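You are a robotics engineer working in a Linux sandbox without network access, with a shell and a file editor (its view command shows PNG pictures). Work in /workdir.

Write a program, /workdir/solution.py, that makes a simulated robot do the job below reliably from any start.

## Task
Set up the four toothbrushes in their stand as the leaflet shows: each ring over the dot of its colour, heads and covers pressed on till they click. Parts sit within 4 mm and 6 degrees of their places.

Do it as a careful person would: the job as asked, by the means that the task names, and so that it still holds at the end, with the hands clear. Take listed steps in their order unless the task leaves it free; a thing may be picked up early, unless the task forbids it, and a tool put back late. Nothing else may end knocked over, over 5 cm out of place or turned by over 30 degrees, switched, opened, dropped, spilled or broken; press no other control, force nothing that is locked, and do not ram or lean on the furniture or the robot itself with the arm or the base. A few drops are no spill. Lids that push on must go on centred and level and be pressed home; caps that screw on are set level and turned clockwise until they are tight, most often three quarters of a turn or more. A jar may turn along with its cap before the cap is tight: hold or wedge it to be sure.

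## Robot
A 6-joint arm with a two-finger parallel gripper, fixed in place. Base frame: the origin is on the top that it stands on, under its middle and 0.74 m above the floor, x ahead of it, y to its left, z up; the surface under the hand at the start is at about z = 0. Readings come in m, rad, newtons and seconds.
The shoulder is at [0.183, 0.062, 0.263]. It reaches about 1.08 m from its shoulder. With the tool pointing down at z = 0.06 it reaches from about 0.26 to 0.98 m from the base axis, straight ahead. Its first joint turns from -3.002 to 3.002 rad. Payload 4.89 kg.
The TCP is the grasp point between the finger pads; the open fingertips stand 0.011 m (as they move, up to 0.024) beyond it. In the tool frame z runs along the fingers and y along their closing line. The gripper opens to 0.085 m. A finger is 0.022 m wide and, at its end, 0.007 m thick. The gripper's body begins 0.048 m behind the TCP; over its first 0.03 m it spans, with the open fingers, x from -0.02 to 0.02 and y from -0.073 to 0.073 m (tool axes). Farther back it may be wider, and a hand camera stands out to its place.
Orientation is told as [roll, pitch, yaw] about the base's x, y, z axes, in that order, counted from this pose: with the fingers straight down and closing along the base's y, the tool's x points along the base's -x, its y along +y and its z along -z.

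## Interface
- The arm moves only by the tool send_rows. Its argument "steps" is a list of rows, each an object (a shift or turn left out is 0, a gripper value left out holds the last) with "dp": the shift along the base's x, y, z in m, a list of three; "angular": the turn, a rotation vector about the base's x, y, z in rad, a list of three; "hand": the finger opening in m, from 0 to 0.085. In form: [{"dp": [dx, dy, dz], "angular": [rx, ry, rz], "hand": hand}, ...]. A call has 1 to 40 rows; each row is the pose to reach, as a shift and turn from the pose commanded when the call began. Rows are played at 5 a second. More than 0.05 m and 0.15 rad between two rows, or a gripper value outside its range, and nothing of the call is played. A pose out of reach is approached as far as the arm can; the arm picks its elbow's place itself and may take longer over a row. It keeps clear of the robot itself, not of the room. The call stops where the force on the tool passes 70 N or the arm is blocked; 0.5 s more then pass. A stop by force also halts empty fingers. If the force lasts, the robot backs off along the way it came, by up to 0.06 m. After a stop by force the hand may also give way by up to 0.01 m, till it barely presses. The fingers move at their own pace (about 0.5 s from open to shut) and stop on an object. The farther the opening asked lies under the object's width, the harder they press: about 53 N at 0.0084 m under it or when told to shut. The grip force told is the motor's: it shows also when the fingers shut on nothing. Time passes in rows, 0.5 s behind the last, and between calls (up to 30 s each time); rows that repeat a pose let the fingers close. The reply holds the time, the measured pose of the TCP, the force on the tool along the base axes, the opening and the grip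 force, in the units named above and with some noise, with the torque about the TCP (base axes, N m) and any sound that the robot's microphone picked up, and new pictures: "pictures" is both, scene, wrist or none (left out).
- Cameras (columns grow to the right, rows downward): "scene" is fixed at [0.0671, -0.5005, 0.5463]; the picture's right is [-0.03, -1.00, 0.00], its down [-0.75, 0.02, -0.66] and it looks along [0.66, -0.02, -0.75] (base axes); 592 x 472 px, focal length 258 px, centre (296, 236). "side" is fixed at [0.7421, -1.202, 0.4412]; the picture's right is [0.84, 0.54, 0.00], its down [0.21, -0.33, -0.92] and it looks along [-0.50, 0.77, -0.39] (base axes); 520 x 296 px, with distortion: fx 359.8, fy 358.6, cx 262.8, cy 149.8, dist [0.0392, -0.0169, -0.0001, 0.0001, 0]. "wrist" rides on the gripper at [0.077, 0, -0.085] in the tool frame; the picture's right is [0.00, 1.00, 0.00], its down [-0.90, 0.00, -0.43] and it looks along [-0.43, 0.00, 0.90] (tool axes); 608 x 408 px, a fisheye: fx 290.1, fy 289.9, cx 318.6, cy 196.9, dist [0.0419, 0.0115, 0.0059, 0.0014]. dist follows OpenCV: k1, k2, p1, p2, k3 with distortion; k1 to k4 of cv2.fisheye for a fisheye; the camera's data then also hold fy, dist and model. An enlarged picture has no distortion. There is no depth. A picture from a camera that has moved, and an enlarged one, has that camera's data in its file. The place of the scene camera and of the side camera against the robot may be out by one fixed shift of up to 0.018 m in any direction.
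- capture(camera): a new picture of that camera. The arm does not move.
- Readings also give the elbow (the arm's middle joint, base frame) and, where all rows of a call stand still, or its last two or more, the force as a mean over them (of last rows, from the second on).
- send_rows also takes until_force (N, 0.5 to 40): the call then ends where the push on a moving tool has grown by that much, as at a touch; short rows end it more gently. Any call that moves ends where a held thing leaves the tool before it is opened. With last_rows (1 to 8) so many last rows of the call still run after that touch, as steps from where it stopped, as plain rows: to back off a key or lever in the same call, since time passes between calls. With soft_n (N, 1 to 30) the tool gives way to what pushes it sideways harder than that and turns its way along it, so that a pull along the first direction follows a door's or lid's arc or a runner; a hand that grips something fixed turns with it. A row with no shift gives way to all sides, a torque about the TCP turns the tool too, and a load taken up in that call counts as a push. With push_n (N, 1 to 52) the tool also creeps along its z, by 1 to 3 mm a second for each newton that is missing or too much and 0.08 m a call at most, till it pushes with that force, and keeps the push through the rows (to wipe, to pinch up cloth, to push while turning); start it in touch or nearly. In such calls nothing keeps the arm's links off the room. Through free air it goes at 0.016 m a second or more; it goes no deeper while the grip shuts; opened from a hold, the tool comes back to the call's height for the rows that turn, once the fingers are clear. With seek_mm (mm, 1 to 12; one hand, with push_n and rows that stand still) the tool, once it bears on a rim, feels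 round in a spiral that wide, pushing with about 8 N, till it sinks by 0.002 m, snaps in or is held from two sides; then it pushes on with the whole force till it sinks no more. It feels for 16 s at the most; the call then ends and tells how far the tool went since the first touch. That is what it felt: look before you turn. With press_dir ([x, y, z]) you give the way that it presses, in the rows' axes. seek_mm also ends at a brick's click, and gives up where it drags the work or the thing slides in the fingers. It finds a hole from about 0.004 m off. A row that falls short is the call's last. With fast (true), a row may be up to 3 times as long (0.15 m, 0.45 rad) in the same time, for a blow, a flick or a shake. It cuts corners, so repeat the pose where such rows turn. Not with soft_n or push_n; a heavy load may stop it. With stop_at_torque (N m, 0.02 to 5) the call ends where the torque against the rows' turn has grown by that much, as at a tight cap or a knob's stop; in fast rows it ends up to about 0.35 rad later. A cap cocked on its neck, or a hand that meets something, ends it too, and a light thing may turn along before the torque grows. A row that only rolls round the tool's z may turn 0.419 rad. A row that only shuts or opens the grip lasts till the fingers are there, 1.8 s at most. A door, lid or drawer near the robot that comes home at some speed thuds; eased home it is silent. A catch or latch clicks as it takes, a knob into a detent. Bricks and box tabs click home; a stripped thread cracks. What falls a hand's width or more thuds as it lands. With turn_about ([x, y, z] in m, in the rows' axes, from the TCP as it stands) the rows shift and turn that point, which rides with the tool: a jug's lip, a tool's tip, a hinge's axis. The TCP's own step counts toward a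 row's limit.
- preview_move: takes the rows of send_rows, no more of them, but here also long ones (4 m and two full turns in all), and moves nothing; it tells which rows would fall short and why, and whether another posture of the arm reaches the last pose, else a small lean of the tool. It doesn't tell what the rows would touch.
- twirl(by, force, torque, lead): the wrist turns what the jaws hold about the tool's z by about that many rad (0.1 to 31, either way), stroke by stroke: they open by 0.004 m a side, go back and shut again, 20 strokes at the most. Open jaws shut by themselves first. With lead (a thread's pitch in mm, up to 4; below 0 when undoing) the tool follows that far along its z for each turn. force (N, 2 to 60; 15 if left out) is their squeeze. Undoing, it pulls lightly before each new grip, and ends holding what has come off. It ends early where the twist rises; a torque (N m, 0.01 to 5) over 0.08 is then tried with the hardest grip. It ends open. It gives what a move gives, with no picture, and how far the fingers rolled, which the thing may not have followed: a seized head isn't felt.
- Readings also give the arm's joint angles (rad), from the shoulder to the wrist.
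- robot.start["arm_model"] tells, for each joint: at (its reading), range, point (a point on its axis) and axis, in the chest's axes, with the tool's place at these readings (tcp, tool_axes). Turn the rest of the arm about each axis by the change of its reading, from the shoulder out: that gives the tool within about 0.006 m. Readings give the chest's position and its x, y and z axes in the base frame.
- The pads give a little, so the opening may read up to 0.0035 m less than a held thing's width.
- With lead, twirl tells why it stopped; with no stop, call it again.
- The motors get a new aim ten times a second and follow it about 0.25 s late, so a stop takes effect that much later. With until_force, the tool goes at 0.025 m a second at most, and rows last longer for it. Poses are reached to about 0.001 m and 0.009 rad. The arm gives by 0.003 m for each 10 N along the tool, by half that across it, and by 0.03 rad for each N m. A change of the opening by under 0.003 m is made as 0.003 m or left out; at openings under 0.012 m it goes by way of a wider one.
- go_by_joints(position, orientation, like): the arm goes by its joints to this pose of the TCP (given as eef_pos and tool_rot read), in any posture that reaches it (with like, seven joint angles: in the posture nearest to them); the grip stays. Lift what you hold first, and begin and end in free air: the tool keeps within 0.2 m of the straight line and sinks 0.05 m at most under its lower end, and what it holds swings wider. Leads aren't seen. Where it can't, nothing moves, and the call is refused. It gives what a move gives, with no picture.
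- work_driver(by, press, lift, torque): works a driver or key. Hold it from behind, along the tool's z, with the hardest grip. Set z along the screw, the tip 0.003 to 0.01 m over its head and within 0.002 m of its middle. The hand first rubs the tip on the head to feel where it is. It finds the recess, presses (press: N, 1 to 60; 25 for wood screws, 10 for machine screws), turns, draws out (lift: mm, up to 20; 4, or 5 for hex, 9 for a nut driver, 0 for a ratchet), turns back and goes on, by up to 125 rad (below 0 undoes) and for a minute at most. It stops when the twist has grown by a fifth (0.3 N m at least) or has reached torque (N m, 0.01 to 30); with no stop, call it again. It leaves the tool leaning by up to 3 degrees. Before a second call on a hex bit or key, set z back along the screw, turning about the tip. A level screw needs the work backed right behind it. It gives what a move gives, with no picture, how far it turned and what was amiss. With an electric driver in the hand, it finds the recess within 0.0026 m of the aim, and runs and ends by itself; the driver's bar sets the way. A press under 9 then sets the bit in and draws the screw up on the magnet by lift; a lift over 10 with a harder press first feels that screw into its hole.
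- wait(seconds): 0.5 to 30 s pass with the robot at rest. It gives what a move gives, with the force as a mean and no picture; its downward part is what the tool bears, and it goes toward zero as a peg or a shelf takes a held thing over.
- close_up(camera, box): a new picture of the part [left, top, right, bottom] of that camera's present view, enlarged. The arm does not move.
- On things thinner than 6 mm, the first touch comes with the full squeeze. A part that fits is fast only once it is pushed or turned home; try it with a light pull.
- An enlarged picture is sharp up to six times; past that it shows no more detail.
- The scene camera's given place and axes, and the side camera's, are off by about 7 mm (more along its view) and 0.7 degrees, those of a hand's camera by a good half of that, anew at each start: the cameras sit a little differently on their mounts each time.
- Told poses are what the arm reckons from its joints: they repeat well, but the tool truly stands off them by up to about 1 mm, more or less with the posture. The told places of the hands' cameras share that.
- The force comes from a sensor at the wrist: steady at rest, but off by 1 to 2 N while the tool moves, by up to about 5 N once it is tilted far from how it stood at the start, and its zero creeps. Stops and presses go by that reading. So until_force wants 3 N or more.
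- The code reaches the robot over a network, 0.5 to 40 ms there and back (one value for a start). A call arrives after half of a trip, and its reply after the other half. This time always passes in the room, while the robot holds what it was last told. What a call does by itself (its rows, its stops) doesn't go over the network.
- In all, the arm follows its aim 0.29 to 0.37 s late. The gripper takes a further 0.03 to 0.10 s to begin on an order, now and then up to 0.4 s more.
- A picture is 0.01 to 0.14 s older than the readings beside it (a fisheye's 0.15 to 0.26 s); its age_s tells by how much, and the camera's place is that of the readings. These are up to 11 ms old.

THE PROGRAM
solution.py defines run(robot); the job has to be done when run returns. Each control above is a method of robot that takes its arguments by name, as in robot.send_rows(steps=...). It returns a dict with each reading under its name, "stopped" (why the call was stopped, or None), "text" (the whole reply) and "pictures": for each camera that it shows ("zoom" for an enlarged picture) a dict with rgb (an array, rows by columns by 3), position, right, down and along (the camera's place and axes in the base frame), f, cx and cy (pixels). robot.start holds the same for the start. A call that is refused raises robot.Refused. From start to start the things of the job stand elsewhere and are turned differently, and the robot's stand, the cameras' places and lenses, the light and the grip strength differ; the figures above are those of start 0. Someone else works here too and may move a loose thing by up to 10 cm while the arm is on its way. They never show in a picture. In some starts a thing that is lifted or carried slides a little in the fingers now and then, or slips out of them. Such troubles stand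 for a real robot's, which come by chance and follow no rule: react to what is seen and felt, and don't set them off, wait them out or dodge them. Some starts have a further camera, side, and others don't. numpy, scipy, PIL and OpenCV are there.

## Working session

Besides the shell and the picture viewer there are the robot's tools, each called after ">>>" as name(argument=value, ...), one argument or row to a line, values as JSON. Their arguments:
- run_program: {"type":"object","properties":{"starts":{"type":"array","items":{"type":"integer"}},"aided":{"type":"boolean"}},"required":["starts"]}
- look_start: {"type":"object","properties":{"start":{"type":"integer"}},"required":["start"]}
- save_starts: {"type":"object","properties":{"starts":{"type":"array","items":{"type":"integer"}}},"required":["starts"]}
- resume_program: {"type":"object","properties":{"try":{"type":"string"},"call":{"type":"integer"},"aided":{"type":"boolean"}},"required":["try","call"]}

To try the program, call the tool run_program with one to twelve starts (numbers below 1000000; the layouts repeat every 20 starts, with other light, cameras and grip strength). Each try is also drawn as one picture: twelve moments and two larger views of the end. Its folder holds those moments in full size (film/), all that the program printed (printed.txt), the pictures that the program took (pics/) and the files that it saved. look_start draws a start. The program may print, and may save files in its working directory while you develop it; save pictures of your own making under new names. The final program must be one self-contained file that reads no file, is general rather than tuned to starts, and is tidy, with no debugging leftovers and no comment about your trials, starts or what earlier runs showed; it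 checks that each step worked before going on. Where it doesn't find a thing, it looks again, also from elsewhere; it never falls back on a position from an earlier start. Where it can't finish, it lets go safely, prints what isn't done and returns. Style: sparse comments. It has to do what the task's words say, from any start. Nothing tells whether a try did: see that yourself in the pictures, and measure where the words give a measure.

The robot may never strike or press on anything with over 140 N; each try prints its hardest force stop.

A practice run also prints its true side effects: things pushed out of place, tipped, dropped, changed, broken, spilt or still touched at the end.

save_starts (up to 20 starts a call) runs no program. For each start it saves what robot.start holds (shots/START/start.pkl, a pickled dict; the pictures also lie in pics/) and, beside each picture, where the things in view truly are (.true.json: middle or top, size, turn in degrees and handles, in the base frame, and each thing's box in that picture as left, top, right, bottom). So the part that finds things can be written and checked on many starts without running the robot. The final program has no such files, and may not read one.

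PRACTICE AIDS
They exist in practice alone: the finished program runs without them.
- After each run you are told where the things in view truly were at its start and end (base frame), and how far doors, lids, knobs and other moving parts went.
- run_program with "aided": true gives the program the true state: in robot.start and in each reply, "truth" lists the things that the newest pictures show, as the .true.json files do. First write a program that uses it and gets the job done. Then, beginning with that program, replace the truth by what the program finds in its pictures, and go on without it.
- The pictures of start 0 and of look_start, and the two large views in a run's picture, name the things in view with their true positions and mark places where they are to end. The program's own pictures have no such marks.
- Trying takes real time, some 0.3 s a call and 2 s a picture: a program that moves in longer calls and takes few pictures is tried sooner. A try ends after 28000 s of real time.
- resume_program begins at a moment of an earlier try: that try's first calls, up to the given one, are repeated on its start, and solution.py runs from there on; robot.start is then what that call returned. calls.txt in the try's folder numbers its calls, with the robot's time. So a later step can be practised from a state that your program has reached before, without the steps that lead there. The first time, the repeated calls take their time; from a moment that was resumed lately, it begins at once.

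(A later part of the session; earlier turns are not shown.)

>>> run_program(
  starts=[200,201,202,203,204,205,206,207,208,209,210,211],
)

```text
start 200: the program ran to its end; ended at 564 s after 363 calls; force stops 0; side effects: none; picture: runs/043_start200/film.png
truly, at the start (base frame, m): toothbrush stand middle [0.351, -0.481, 0.018], turned -157.0 degrees; toothbrush handle middle [0.247, -0.88, 0.078], turned 90.0 degrees; blue marker ring middle [0.409, -0.815, 0.004], turned 111.0 degrees; toothbrush handle middle [0.247, -0.82, 0.078], turned 90.0 degrees; pink marker ring middle [0.323, -0.88, 0.008], turned 90.0 degrees; toothbrush handle middle [0.247, -0.76, 0.078], turned 90.0 degrees; green marker ring middle [0.323, -0.7, 0.008], turned 90.0 degrees; toothbrush handle middle [0.247, -0.7, 0.078], turned 90.0 degrees; orange marker ring middle [0.348, -0.815, 0.008], turned -17.0 degrees; sonic brush head middle [0.324, -0.3, 0.037], turned 90.0 degrees; travel cover middle [0.247, -0.3, 0.047], turned 90.0 degrees; sonic brush head middle [0.324, -0.24, 0.037], turned 90.0 degrees; travel cover middle [0.247, -0.24, 0.047], turned 90.0 degrees; sonic brush head middle [0.324, -0.18, 0.037], turned 90.0 degrees; travel cover middle [0.247, -0.18, 0.047], turned 90.0 degrees; sonic brush head middle [0.324, -0.12, 0.037], turned 90.0 degrees
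truly, at the end (base frame, m): toothbrush stand middle [0.351, -0.481, 0.018], turned -157.0 degrees; toothbrush handle middle [0.268, -0.516, 0.082], turned -157.0 degrees; blue marker ring middle [0.434, -0.446, 0.13], turned 162.0 degrees; toothbrush handle middle [0.323, -0.492, 0.082], turned -157.0 degrees; pink marker ring middle [0.379, -0.468, 0.13], turned -77.0 degrees; toothbrush handle middle [0.379, -0.468, 0.082], turned -157.0 degrees; green marker ring middle [0.324, -0.493, 0.13], turned -117.0 degrees; toothbrush handle middle [0.434, -0.446, 0.082], turned -158.0 degrees; orange marker ring middle [0.268, -0.516, 0.13], turned 175.0 degrees; sonic brush head middle [0.434, -0.445, 0.168], turned -157.0 degrees; travel cover middle [0.434, -0.446, 0.163], turned -168.0 degrees; sonic brush head middle [0.379, -0.468, 0.168], turned -158.0 degrees; travel cover middle [0.379, -0.468, 0.163], turned 112.0 degrees; sonic brush head middle [0.323, -0.492, 0.168], turned -157.0 degrees; travel cover middle [0.323, -0.492, 0.163], turned 173.0 degrees; sonic brush head middle [0.267, -0.515, 0.168], turned -157.0 degrees

start 201: the program ran to its end; ended at 626 s after 392 calls; force stops 0; side effects: none; picture: runs/043_start201/film.png
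truly, at the start (base frame, m): toothbrush stand middle [0.238, -0.542, 0.018], turned 73.0 degrees; toothbrush handle middle [0.197, -0.93, 0.078], turned 90.0 degrees; blue marker ring middle [0.243, -0.785, 0.008], turned -2.0 degrees; toothbrush handle middle [0.197, -0.87, 0.078], turned 90.0 degrees; pink marker ring middle [0.273, -0.93, 0.008], turned 90.0 degrees; toothbrush handle middle [0.197, -0.81, 0.078], turned 90.0 degrees; green marker ring middle [0.273, -0.75, 0.008], turned 90.0 degrees; toothbrush handle middle [0.197, -0.75, 0.078], turned 90.0 degrees; orange marker ring middle [0.339, -0.781, 0.004], turned -108.0 degrees; sonic brush head middle [0.268, -0.352, 0.037], turned 84.0 degrees; travel cover middle [0.191, -0.343, 0.047], turned 84.0 degrees; sonic brush head middle [0.274, -0.292, 0.037], turned 84.0 degrees; travel cover middle [0.198, -0.284, 0.047], turned 84.0 degrees; sonic brush head middle [0.281, -0.232, 0.037], turned 84.0 degrees; travel cover middle [0.204, -0.224, 0.047], turned 84.0 degrees; sonic brush head middle [0.287, -0.173, 0.037], turned 84.0 degrees
truly, at the end (base frame, m): toothbrush stand middle [0.238, -0.542, 0.018], turned 73.0 degrees; toothbrush handle middle [0.265, -0.456, 0.082], turned 73.0 degrees; blue marker ring middle [0.211, -0.626, 0.13], turned -8.0 degrees; toothbrush handle middle [0.246, -0.514, 0.082], turned 72.0 degrees; pink marker ring middle [0.228, -0.571, 0.13], turned 155.0 degrees; toothbrush handle middle [0.228, -0.57, 0.082], turned 72.0 degrees; green marker ring middle [0.246, -0.514, 0.13], turned 53.0 degrees; toothbrush handle middle [0.21, -0.627, 0.082], turned 72.0 degrees; orange marker ring middle [0.265, -0.456, 0.13], turned -98.0 degrees; sonic brush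 head middle [0.211, -0.627, 0.168], turned 73.0 degrees; travel cover middle [0.21, -0.627, 0.163], turned -8.0 degrees; sonic brush head middle [0.229, -0.571, 0.168], turned 72.0 degrees; travel cover middle [0.228, -0.57, 0.163], turned -18.0 degrees; sonic brush head middle [0.247, -0.514, 0.168], turned 72.0 degrees; travel cover middle [0.246, -0.514, 0.163], turned 134.0 degrees; sonic brush head middle [0.265, -0.456, 0.168], turned 72.0 degrees

start 202: the program ran to its end; ended at 637 s after 382 calls; force stops 0; side effects: none; picture: runs/043_start202/film.png
truly, at the start (base frame, m): toothbrush stand middle [0.328, -0.578, 0.018], turned -4.0 degrees; toothbrush handle middle [0.297, -0.88, 0.078], turned 90.0 degrees; blue marker ring middle [0.393, -0.742, 0.008], turned 119.0 degrees; toothbrush handle middle [0.297, -0.82, 0.078], turned 90.0 degrees; pink marker ring middle [0.373, -0.88, 0.008], turned 90.0 degrees; toothbrush handle middle [0.297, -0.76, 0.078], turned 90.0 degrees; green marker ring middle [0.373, -0.7, 0.008], turned 90.0 degrees; toothbrush handle middle [0.297, -0.7, 0.078], turned 90.0 degrees; orange marker ring middle [0.373, -0.82, 0.008], turned 90.0 degrees; sonic brush head middle [0.374, -0.3, 0.037], turned 90.0 degrees; travel cover middle [0.297, -0.3, 0.047], turned 90.0 degrees; sonic brush head middle [0.374, -0.24, 0.037], turned 90.0 degrees; travel cover middle [0.297, -0.24, 0.047], turned 90.0 degrees; sonic brush head middle [0.374, -0.18, 0.037], turned 90.0 degrees; travel cover middle [0.297, -0.18, 0.047], turned 90.0 degrees; sonic brush head middle [0.374, -0.12, 0.037], turned 90.0 degrees
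truly, at the end (base frame, m): toothbrush stand middle [0.328, -0.578, 0.018], turned -4.0 degrees; toothbrush handle middle [0.418, -0.583, 0.082], turned -4.0 degrees; blue marker ring middle [0.238, -0.573, 0.13], turned -35.0 degrees; toothbrush handle middle [0.358, -0.58, 0.082], turned -5.0 degrees; pink marker ring middle [0.297, -0.576, 0.13], turned 23.0 degrees; toothbrush handle middle [0.298, -0.576, 0.082], turned -2.0 degrees; green marker ring middle [0.358, -0.58, 0.13], turned -4.0 degrees; toothbrush handle middle [0.238, -0.572, 0.082], turned -4.0 degrees; orange marker ring middle [0.418, -0.583, 0.13], turned -11.0 degrees; sonic brush head middle [0.238, -0.573, 0.168], turned -4.0 degrees; travel cover middle [0.238, -0.572, 0.163], turned -85.0 degrees; sonic brush head middle [0.298, -0.577, 0.168], turned -5.0 degrees; travel cover middle [0.298, -0.576, 0.163], turned -94.0 degrees; sonic brush head middle [0.358, -0.58, 0.168], turned -4.0 degrees; travel cover middle [0.358, -0.58, 0.163], turned -4.0 degrees; sonic brush head middle [0.418, -0.584, 0.168], turned -4.0 degrees

start 203: the program ran to its end; ended at 527 s after 346 calls; force stops 0; side effects: none; picture: runs/043_start203/film.png
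truly, at the start (base frame, m): toothbrush stand middle [0.357, -0.539, 0.018], turned 174.0 degrees; toothbrush handle middle [0.31, -0.85, 0.078], turned 97.0 degrees; blue marker ring middle [0.498, -0.742, 0.004], turned 157.0 degrees; toothbrush handle middle [0.302, -0.79, 0.078], turned 97.0 degrees; pink marker ring middle [0.385, -0.841, 0.008], turned 97.0 degrees; toothbrush handle middle [0.295, -0.731, 0.078], turned 97.0 degrees; green marker ring middle [0.363, -0.662, 0.008], turned 97.0 degrees; toothbrush handle middle [0.288, -0.671, 0.078], turned 97.0 degrees; orange marker ring middle [0.461, -0.805, 0.004], turned 15.0 degrees; sonic brush head middle [0.374, -0.3, 0.037], turned 90.0 degrees; travel cover middle [0.297, -0.3, 0.047], turned 90.0 degrees; sonic brush head middle [0.374, -0.24, 0.037], turned 90.0 degrees; travel cover middle [0.297, -0.24, 0.047], turned 90.0 degrees; sonic brush head middle [0.374, -0.18, 0.037], turned 90.0 degrees; travel cover middle [0.297, -0.18, 0.047], turned 90.0 degrees; sonic brush head middle [0.374, -0.12, 0.037], turned 90.0 degrees
truly, at the end (base frame, m): toothbrush stand middle [0.357, -0.539, 0.018], turned 174.0 degrees; toothbrush handle middle [0.268, -0.53, 0.082], turned 175.0 degrees; blue marker ring middle [0.446, -0.549, 0.13], turned 180.0 degrees; toothbrush handle middle [0.327, -0.536, 0.082], turned 174.0 degrees; pink marker ring middle [0.387, -0.541, 0.13], turned 171.0 degrees; toothbrush handle middle [0.387, -0.542, 0.082], turned 174.0 degrees; green marker ring middle [0.327, -0.536, 0.13], turned -129.0 degrees; toothbrush handle middle [0.446, -0.55, 0.082], turned 174.0 degrees; orange marker ring middle [0.269, -0.53, 0.13], turned 130.0 degrees; sonic brush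 head middle [0.446, -0.549, 0.168], turned 173.0 degrees; travel cover middle [0.446, -0.55, 0.163], turned 94.0 degrees; sonic brush head middle [0.387, -0.541, 0.168], turned 174.0 degrees; travel cover middle [0.387, -0.542, 0.163], turned 83.0 degrees; sonic brush head middle [0.327, -0.535, 0.168], turned 174.0 degrees; travel cover middle [0.327, -0.536, 0.163], turned 83.0 degrees; sonic brush head middle [0.268, -0.529, 0.168], turned 174.0 degrees

start 204: the program ran to its end; ended at 537 s after 357 calls; force stops 0; side effects: none; picture: runs/043_start204/film.png
truly, at the start (base frame, m): toothbrush stand middle [0.396, -0.557, 0.018], turned 133.0 degrees; toothbrush handle middle [0.297, -0.93, 0.078], turned 90.0 degrees; blue marker ring middle [0.387, -0.869, 0.008], turned 63.0 degrees; toothbrush handle middle [0.297, -0.87, 0.078], turned 90.0 degrees; pink marker ring middle [0.373, -0.93, 0.008], turned 90.0 degrees; toothbrush handle middle [0.297, -0.81, 0.078], turned 90.0 degrees; green marker ring middle [0.373, -0.75, 0.008], turned 90.0 degrees; toothbrush handle middle [0.297, -0.75, 0.078], turned 90.0 degrees; orange marker ring middle [0.432, -0.857, 0.004], turned 3.0 degrees; sonic brush head middle [0.374, -0.35, 0.037], turned 90.0 degrees; travel cover middle [0.297, -0.35, 0.047], turned 90.0 degrees; sonic brush head middle [0.374, -0.29, 0.037], turned 90.0 degrees; travel cover middle [0.297, -0.29, 0.047], turned 90.0 degrees; sonic brush head middle [0.374, -0.23, 0.037], turned 90.0 degrees; travel cover middle [0.297, -0.23, 0.047], turned 90.0 degrees; sonic brush head middle [0.374, -0.17, 0.037], turned 90.0 degrees
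truly, at the end (base frame, m): toothbrush stand middle [0.396, -0.557, 0.018], turned 133.0 degrees; toothbrush handle middle [0.335, -0.492, 0.082], turned 133.0 degrees; blue marker ring middle [0.458, -0.623, 0.13], turned 117.0 degrees; toothbrush handle middle [0.375, -0.534, 0.082], turned 132.0 degrees; pink marker ring middle [0.417, -0.58, 0.13], turned 82.0 degrees; toothbrush handle middle [0.417, -0.58, 0.082], turned 133.0 degrees; green marker ring middle [0.375, -0.534, 0.13], turned -177.0 degrees; toothbrush handle middle [0.457, -0.623, 0.082], turned 133.0 degrees; orange marker ring middle [0.334, -0.492, 0.13], turned -25.0 degrees; sonic brush head middle [0.458, -0.623, 0.168], turned 133.0 degrees; travel cover middle [0.457, -0.623, 0.163], turned 122.0 degrees; sonic brush head middle [0.417, -0.579, 0.168], turned 132.0 degrees; travel cover middle [0.417, -0.58, 0.163], turned 42.0 degrees; sonic brush head middle [0.376, -0.534, 0.168], turned 133.0 degrees; travel cover middle [0.375, -0.534, 0.163], turned 132.0 degrees; sonic brush head middle [0.335, -0.492, 0.168], turned 133.0 degrees

start 205: the program ran to its end; ended at 636 s after 396 calls; force stops 0; side effects: none; picture: runs/043_start205/film.png
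truly, at the start (base frame, m): toothbrush stand middle [0.42, -0.538, 0.018], turned 67.0 degrees; toothbrush handle middle [0.293, -0.918, 0.078], turned 90.0 degrees; blue marker ring middle [0.448, -0.861, 0.004], turned -123.0 degrees; toothbrush handle middle [0.294, -0.858, 0.078], turned 90.0 degrees; pink marker ring middle [0.369, -0.918, 0.008], turned 90.0 degrees; toothbrush handle middle [0.294, -0.798, 0.078], turned 90.0 degrees; green marker ring middle [0.37, -0.738, 0.008], turned 90.0 degrees; toothbrush handle middle [0.294, -0.738, 0.078], turned 90.0 degrees; orange marker ring middle [0.448, -0.756, 0.004], turned -2.0 degrees; sonic brush head middle [0.374, -0.35, 0.037], turned 90.0 degrees; travel cover middle [0.297, -0.35, 0.047], turned 90.0 degrees; sonic brush head middle [0.374, -0.29, 0.037], turned 90.0 degrees; travel cover middle [0.297, -0.29, 0.047], turned 90.0 degrees; sonic brush head middle [0.374, -0.23, 0.037], turned 90.0 degrees; travel cover middle [0.297, -0.23, 0.047], turned 90.0 degrees; sonic brush head middle [0.374, -0.17, 0.037], turned 90.0 degrees
truly, at the end (base frame, m): toothbrush stand middle [0.42, -0.538, 0.018], turned 67.0 degrees; toothbrush handle middle [0.456, -0.455, 0.082], turned 67.0 degrees; blue marker ring middle [0.384, -0.62, 0.13], turned -146.0 degrees; toothbrush handle middle [0.431, -0.511, 0.082], turned 66.0 degrees; pink marker ring middle [0.409, -0.566, 0.13], turned 14.0 degrees; toothbrush handle middle [0.408, -0.567, 0.082], turned 66.0 degrees; green marker ring middle [0.432, -0.511, 0.13], turned 76.0 degrees; toothbrush handle middle [0.384, -0.621, 0.082], turned 67.0 degrees; orange marker ring middle [0.455, -0.455, 0.13], turned -24.0 degrees; sonic brush head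 middle [0.385, -0.621, 0.168], turned 66.0 degrees; travel cover middle [0.384, -0.621, 0.163], turned -14.0 degrees; sonic brush head middle [0.409, -0.567, 0.168], turned 67.0 degrees; travel cover middle [0.408, -0.567, 0.163], turned 67.0 degrees; sonic brush head middle [0.432, -0.511, 0.168], turned 67.0 degrees; travel cover middle [0.431, -0.511, 0.163], turned 67.0 degrees; sonic brush head middle [0.456, -0.455, 0.168], turned 67.0 degrees

start 206: the program ran to its end; ended at 550 s after 355 calls; force stops 0; side effects: none; picture: runs/043_start206/film.png
truly, at the start (base frame, m): toothbrush stand middle [0.322, -0.565, 0.018], turned 133.0 degrees; toothbrush handle middle [0.297, -0.93, 0.078], turned 90.0 degrees; blue marker ring middle [0.355, -0.801, 0.008], turned 137.0 degrees; toothbrush handle middle [0.297, -0.87, 0.078], turned 90.0 degrees; pink marker ring middle [0.373, -0.93, 0.008], turned 90.0 degrees; toothbrush handle middle [0.297, -0.81, 0.078], turned 90.0 degrees; green marker ring middle [0.373, -0.75, 0.008], turned 90.0 degrees; toothbrush handle middle [0.297, -0.75, 0.078], turned 90.0 degrees; orange marker ring middle [0.451, -0.833, 0.004], turned -3.0 degrees; sonic brush head middle [0.374, -0.35, 0.037], turned 90.0 degrees; travel cover middle [0.297, -0.35, 0.047], turned 90.0 degrees; sonic brush head middle [0.374, -0.29, 0.037], turned 90.0 degrees; travel cover middle [0.297, -0.29, 0.047], turned 90.0 degrees; sonic brush head middle [0.374, -0.23, 0.037], turned 90.0 degrees; travel cover middle [0.297, -0.23, 0.047], turned 90.0 degrees; sonic brush head middle [0.374, -0.17, 0.037], turned 90.0 degrees
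truly, at the end (base frame, m): toothbrush stand middle [0.322, -0.565, 0.018], turned 133.0 degrees; toothbrush handle middle [0.262, -0.5, 0.082], turned 132.0 degrees; blue marker ring middle [0.384, -0.632, 0.13], turned 138.0 degrees; toothbrush handle middle [0.301, -0.544, 0.082], turned 132.0 degrees; pink marker ring middle [0.343, -0.588, 0.13], turned -172.0 degrees; toothbrush handle middle [0.343, -0.588, 0.082], turned 132.0 degrees; green marker ring middle [0.301, -0.544, 0.13], turned 122.0 degrees; toothbrush handle middle [0.383, -0.632, 0.082], turned 132.0 degrees; orange marker ring middle [0.262, -0.5, 0.13], turned -22.0 degrees; sonic brush head middle [0.384, -0.631, 0.168], turned 133.0 degrees; travel cover middle [0.383, -0.632, 0.163], turned 52.0 degrees; sonic brush head middle [0.344, -0.587, 0.168], turned 133.0 degrees; travel cover middle [0.343, -0.588, 0.163], turned 42.0 degrees; sonic brush head middle [0.302, -0.544, 0.168], turned 133.0 degrees; travel cover middle [0.301, -0.544, 0.163], turned 43.0 degrees; sonic brush head middle [0.262, -0.499, 0.168], turned 133.0 degrees

start 207: the program ran to its end; ended at 654 s after 412 calls; force stops 0; side effects: none; picture: runs/043_start207/film.png
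truly, at the start (base frame, m): toothbrush stand middle [0.356, -0.527, 0.018], turned 50.0 degrees; toothbrush handle middle [0.297, -0.93, 0.078], turned 90.0 degrees; blue marker ring middle [0.354, -0.869, 0.008], turned -48.0 degrees; toothbrush handle middle [0.297, -0.87, 0.078], turned 90.0 degrees; pink marker ring middle [0.373, -0.93, 0.008], turned 90.0 degrees; toothbrush handle middle [0.297, -0.81, 0.078], turned 90.0 degrees; green marker ring middle [0.373, -0.75, 0.008], turned 90.0 degrees; toothbrush handle middle [0.297, -0.75, 0.078], turned 90.0 degrees; orange marker ring middle [0.445, -0.79, 0.004], turned -145.0 degrees; sonic brush head middle [0.374, -0.35, 0.037], turned 90.0 degrees; travel cover middle [0.297, -0.35, 0.047], turned 90.0 degrees; sonic brush head middle [0.374, -0.29, 0.037], turned 90.0 degrees; travel cover middle [0.297, -0.29, 0.047], turned 90.0 degrees; sonic brush head middle [0.374, -0.23, 0.037], turned 90.0 degrees; travel cover middle [0.297, -0.23, 0.047], turned 90.0 degrees; sonic brush head middle [0.374, -0.17, 0.037], turned 90.0 degrees
truly, at the end (base frame, m): toothbrush stand middle [0.356, -0.527, 0.018], turned 50.0 degrees; toothbrush handle middle [0.414, -0.458, 0.082], turned 49.0 degrees; blue marker ring middle [0.297, -0.596, 0.13], turned -17.0 degrees; toothbrush handle middle [0.376, -0.504, 0.082], turned 49.0 degrees; pink marker ring middle [0.336, -0.55, 0.13], turned 1.0 degrees; toothbrush handle middle [0.336, -0.55, 0.082], turned 49.0 degrees; green marker ring middle [0.375, -0.504, 0.13], turned 39.0 degrees; toothbrush handle middle [0.297, -0.596, 0.082], turned 49.0 degrees; orange marker ring middle [0.413, -0.458, 0.13], turned 166.0 degrees; sonic brush head middle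 [0.298, -0.596, 0.168], turned 50.0 degrees; travel cover middle [0.297, -0.596, 0.163], turned 39.0 degrees; sonic brush head middle [0.336, -0.551, 0.168], turned 49.0 degrees; travel cover middle [0.336, -0.55, 0.163], turned 49.0 degrees; sonic brush head middle [0.376, -0.505, 0.168], turned 49.0 degrees; travel cover middle [0.376, -0.504, 0.163], turned -41.0 degrees; sonic brush head middle [0.414, -0.458, 0.168], turned 49.0 degrees

start 208: the program ran to its end; ended at 595 s after 389 calls; force stops 0; side effects: none; picture: runs/043_start208/film.png
truly, at the start (base frame, m): toothbrush stand middle [0.394, -0.482, 0.018], turned 126.0 degrees; toothbrush handle middle [0.297, -0.88, 0.078], turned 90.0 degrees; blue marker ring middle [0.373, -0.76, 0.008], turned 90.0 degrees; toothbrush handle middle [0.297, -0.82, 0.078], turned 90.0 degrees; pink marker ring middle [0.373, -0.88, 0.008], turned 90.0 degrees; toothbrush handle middle [0.297, -0.76, 0.078], turned 90.0 degrees; green marker ring middle [0.373, -0.7, 0.008], turned 90.0 degrees; toothbrush handle middle [0.297, -0.7, 0.078], turned 90.0 degrees; orange marker ring middle [0.457, -0.798, 0.004], turned 159.0 degrees; sonic brush head middle [0.374, -0.3, 0.037], turned 90.0 degrees; travel cover middle [0.297, -0.3, 0.047], turned 90.0 degrees; sonic brush head middle [0.374, -0.24, 0.037], turned 90.0 degrees; travel cover middle [0.297, -0.24, 0.047], turned 90.0 degrees; sonic brush head middle [0.374, -0.18, 0.037], turned 90.0 degrees; travel cover middle [0.297, -0.18, 0.047], turned 90.0 degrees; sonic brush head middle [0.374, -0.12, 0.037], turned 90.0 degrees
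truly, at the end (base frame, m): toothbrush stand middle [0.394, -0.482, 0.018], turned 126.0 degrees; toothbrush handle middle [0.342, -0.409, 0.082], turned 126.0 degrees; blue marker ring middle [0.445, -0.555, 0.13], turned 126.0 degrees; toothbrush handle middle [0.377, -0.457, 0.082], turned 125.0 degrees; pink marker ring middle [0.411, -0.506, 0.13], turned -165.0 degrees; toothbrush handle middle [0.411, -0.506, 0.082], turned 125.0 degrees; green marker ring middle [0.377, -0.457, 0.13], turned 123.0 degrees; toothbrush handle middle [0.445, -0.555, 0.082], turned 126.0 degrees; orange marker ring middle [0.342, -0.409, 0.13], turned 155.0 degrees; sonic brush head middle [0.446, -0.554, 0.168], turned 126.0 degrees; travel cover middle [0.445, -0.555, 0.163], turned 43.0 degrees; sonic brush head middle [0.412, -0.506, 0.168], turned 125.0 degrees; travel cover middle [0.411, -0.506, 0.163], turned 35.0 degrees; sonic brush head middle [0.377, -0.457, 0.168], turned 126.0 degrees; travel cover middle [0.377, -0.457, 0.163], turned 35.0 degrees; sonic brush head middle [0.342, -0.409, 0.168], turned 125.0 degrees

start 209: the program ran to its end; ended at 600 s after 357 calls; force stops 0; side effects: none; picture: runs/043_start209/film.png
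truly, at the start (base frame, m): toothbrush stand middle [0.398, -0.478, 0.018], turned -123.0 degrees; toothbrush handle middle [0.297, -0.88, 0.078], turned 90.0 degrees; blue marker ring middle [0.451, -0.74, 0.004], turned -39.0 degrees; toothbrush handle middle [0.297, -0.82, 0.078], turned 90.0 degrees; pink marker ring middle [0.373, -0.88, 0.008], turned 90.0 degrees; toothbrush handle middle [0.297, -0.76, 0.078], turned 90.0 degrees; green marker ring middle [0.373, -0.7, 0.008], turned 90.0 degrees; toothbrush handle middle [0.297, -0.7, 0.078], turned 90.0 degrees; orange marker ring middle [0.456, -0.785, 0.004], turned -166.0 degrees; sonic brush head middle [0.374, -0.3, 0.037], turned 90.0 degrees; travel cover middle [0.297, -0.3, 0.047], turned 90.0 degrees; sonic brush head middle [0.374, -0.24, 0.037], turned 90.0 degrees; travel cover middle [0.297, -0.24, 0.047], turned 90.0 degrees; sonic brush head middle [0.374, -0.18, 0.037], turned 90.0 degrees; travel cover middle [0.297, -0.18, 0.047], turned 90.0 degrees; sonic brush head middle [0.374, -0.12, 0.037], turned 90.0 degrees
truly, at the end (base frame, m): toothbrush stand middle [0.398, -0.478, 0.018], turned -123.0 degrees; toothbrush handle middle [0.348, -0.554, 0.082], turned -125.0 degrees; blue marker ring middle [0.447, -0.403, 0.13], turned 157.0 degrees; toothbrush handle middle [0.382, -0.503, 0.082], turned -123.0 degrees; pink marker ring middle [0.415, -0.453, 0.13], turned -120.0 degrees; toothbrush handle middle [0.415, -0.453, 0.082], turned -122.0 degrees; green marker ring middle [0.382, -0.504, 0.13], turned -123.0 degrees; toothbrush handle middle [0.448, -0.403, 0.082], turned -122.0 degrees; orange marker ring middle [0.348, -0.554, 0.13], turned -14.0 degrees; sonic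 brush head middle [0.447, -0.402, 0.168], turned -124.0 degrees; travel cover middle [0.448, -0.403, 0.163], turned -134.0 degrees; sonic brush head middle [0.414, -0.453, 0.168], turned -124.0 degrees; travel cover middle [0.415, -0.453, 0.163], turned -124.0 degrees; sonic brush head middle [0.382, -0.503, 0.168], turned -124.0 degrees; travel cover middle [0.382, -0.503, 0.163], turned -124.0 degrees; sonic brush head middle [0.348, -0.554, 0.168], turned -123.0 degrees

start 210: the program ran to its end; ended at 530 s after 352 calls; force stops 0; side effects: none; picture: runs/043_start210/film.png
truly, at the start (base frame, m): toothbrush stand middle [0.324, -0.51, 0.018], turned 97.0 degrees; toothbrush handle middle [0.297, -0.88, 0.078], turned 90.0 degrees; blue marker ring middle [0.396, -0.755, 0.008], turned 163.0 degrees; toothbrush handle middle [0.297, -0.82, 0.078], turned 90.0 degrees; pink marker ring middle [0.373, -0.88, 0.008], turned 90.0 degrees; toothbrush handle middle [0.297, -0.76, 0.078], turned 90.0 degrees; green marker ring middle [0.373, -0.7, 0.008], turned 90.0 degrees; toothbrush handle middle [0.297, -0.7, 0.078], turned 90.0 degrees; orange marker ring middle [0.373, -0.82, 0.008], turned 90.0 degrees; sonic brush head middle [0.374, -0.3, 0.037], turned 90.0 degrees; travel cover middle [0.297, -0.3, 0.047], turned 90.0 degrees; sonic brush head middle [0.374, -0.24, 0.037], turned 90.0 degrees; travel cover middle [0.297, -0.24, 0.047], turned 90.0 degrees; sonic brush head middle [0.374, -0.18, 0.037], turned 90.0 degrees; travel cover middle [0.297, -0.18, 0.047], turned 90.0 degrees; sonic brush head middle [0.374, -0.12, 0.037], turned 90.0 degrees
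truly, at the end (base frame, m): toothbrush stand middle [0.324, -0.51, 0.018], turned 97.0 degrees; toothbrush handle middle [0.313, -0.42, 0.082], turned 96.0 degrees; blue marker ring middle [0.335, -0.6, 0.13], turned -130.0 degrees; toothbrush handle middle [0.32, -0.48, 0.082], turned 98.0 degrees; pink marker ring middle [0.328, -0.539, 0.13], turned -164.0 degrees; toothbrush handle middle [0.328, -0.539, 0.082], turned 97.0 degrees; green marker ring middle [0.32, -0.48, 0.13], turned 77.0 degrees; toothbrush handle middle [0.335, -0.6, 0.082], turned 97.0 degrees; orange marker ring middle [0.313, -0.421, 0.13], turned 87.0 degrees; sonic brush head middle [0.336, -0.599, 0.168], turned 97.0 degrees; travel cover middle [0.335, -0.6, 0.163], turned 86.0 degrees; sonic brush head middle [0.328, -0.539, 0.168], turned 97.0 degrees; travel cover middle [0.328, -0.539, 0.163], turned 6.0 degrees; sonic brush head middle [0.321, -0.48, 0.168], turned 98.0 degrees; travel cover middle [0.32, -0.48, 0.163], turned 6.0 degrees; sonic brush head middle [0.313, -0.42, 0.168], turned 97.0 degrees

start 211: the program ran to its end; ended at 628 s after 383 calls; force stops 0; side effects: none; picture: runs/043_start211/film.png
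truly, at the start (base frame, m): toothbrush stand middle [0.329, -0.568, 0.018], turned 7.0 degrees; toothbrush handle middle [0.281, -0.871, 0.078], turned 83.0 degrees; blue marker ring middle [0.393, -0.78, 0.008], turned -85.0 degrees; toothbrush handle middle [0.289, -0.811, 0.078], turned 83.0 degrees; pink marker ring middle [0.356, -0.88, 0.008], turned 83.0 degrees; toothbrush handle middle [0.297, -0.752, 0.078], turned 83.0 degrees; green marker ring middle [0.38, -0.702, 0.008], turned 83.0 degrees; toothbrush handle middle [0.304, -0.692, 0.078], turned 83.0 degrees; orange marker ring middle [0.387, -0.818, 0.008], turned -2.0 degrees; sonic brush head middle [0.374, -0.3, 0.037], turned 90.0 degrees; travel cover middle [0.297, -0.3, 0.047], turned 90.0 degrees; sonic brush head middle [0.374, -0.24, 0.037], turned 90.0 degrees; travel cover middle [0.297, -0.24, 0.047], turned 90.0 degrees; sonic brush head middle [0.374, -0.18, 0.037], turned 90.0 degrees; travel cover middle [0.297, -0.18, 0.047], turned 90.0 degrees; sonic brush head middle [0.374, -0.12, 0.037], turned 90.0 degrees
truly, at the end (base frame, m): toothbrush stand middle [0.329, -0.568, 0.018], turned 7.0 degrees; toothbrush handle middle [0.419, -0.556, 0.082], turned 5.0 degrees; blue marker ring middle [0.239, -0.578, 0.13], turned -159.0 degrees; toothbrush handle middle [0.36, -0.564, 0.082], turned 6.0 degrees; pink marker ring middle [0.299, -0.572, 0.13], turned 10.0 degrees; toothbrush handle middle [0.3, -0.571, 0.082], turned 7.0 degrees; green marker ring middle [0.359, -0.564, 0.13], turned 68.0 degrees; toothbrush handle middle [0.24, -0.578, 0.082], turned 8.0 degrees; orange marker ring middle [0.419, -0.556, 0.13], turned -84.0 degrees; sonic brush head middle [0.24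, -0.578, 0.168], turned 7.0 degrees; travel cover middle [0.24, -0.578, 0.163], turned -3.0 degrees; sonic brush head middle [0.3, -0.572, 0.168], turned 7.0 degrees; travel cover middle [0.3, -0.571, 0.163], turned -92.0 degrees; sonic brush head middle [0.36, -0.565, 0.168], turned 7.0 degrees; travel cover middle [0.36, -0.564, 0.163], turned -92.0 degrees; sonic brush head middle [0.419, -0.557, 0.168], turned 6.0 degrees
```

```bash
cd /workdir && for s in 200 201 202 203 204 205 206 207 208 209 210 211; do echo "== $s"; cat runs/043_start$s/printed.txt; grep -c -i "snap" runs/043_start$s/calls.txt; grep -i "left the tool" runs/043_start$s/calls.txt | head; done; ls runs/043_start200 runs/043_start200/film; head -5 runs/043_start200/calls.txt
```

```text
== 200
0
== 201
0
== 202
0
== 203
0
== 204
0
== 205
0
== 206
0
== 207
0
== 208
0
== 209
0
== 210
0
== 211
0
runs/043_start200:
calls.txt
film
film.png
pics
printed.txt
solution.py

runs/043_start200/film:
00_0s.png
01_28s.png
02_52s.png
03_84s.png
04_113s.png
05_141s.png
06_179s.png
07_229s.png
08_289s.png
09_382s.png
10_470s.png
11_564s.png
1 4.5 s send_rows
2 4.5 s capture
3 7.8 s send_rows
4 7.8 s close_up
5 12.3 s send_rows
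```

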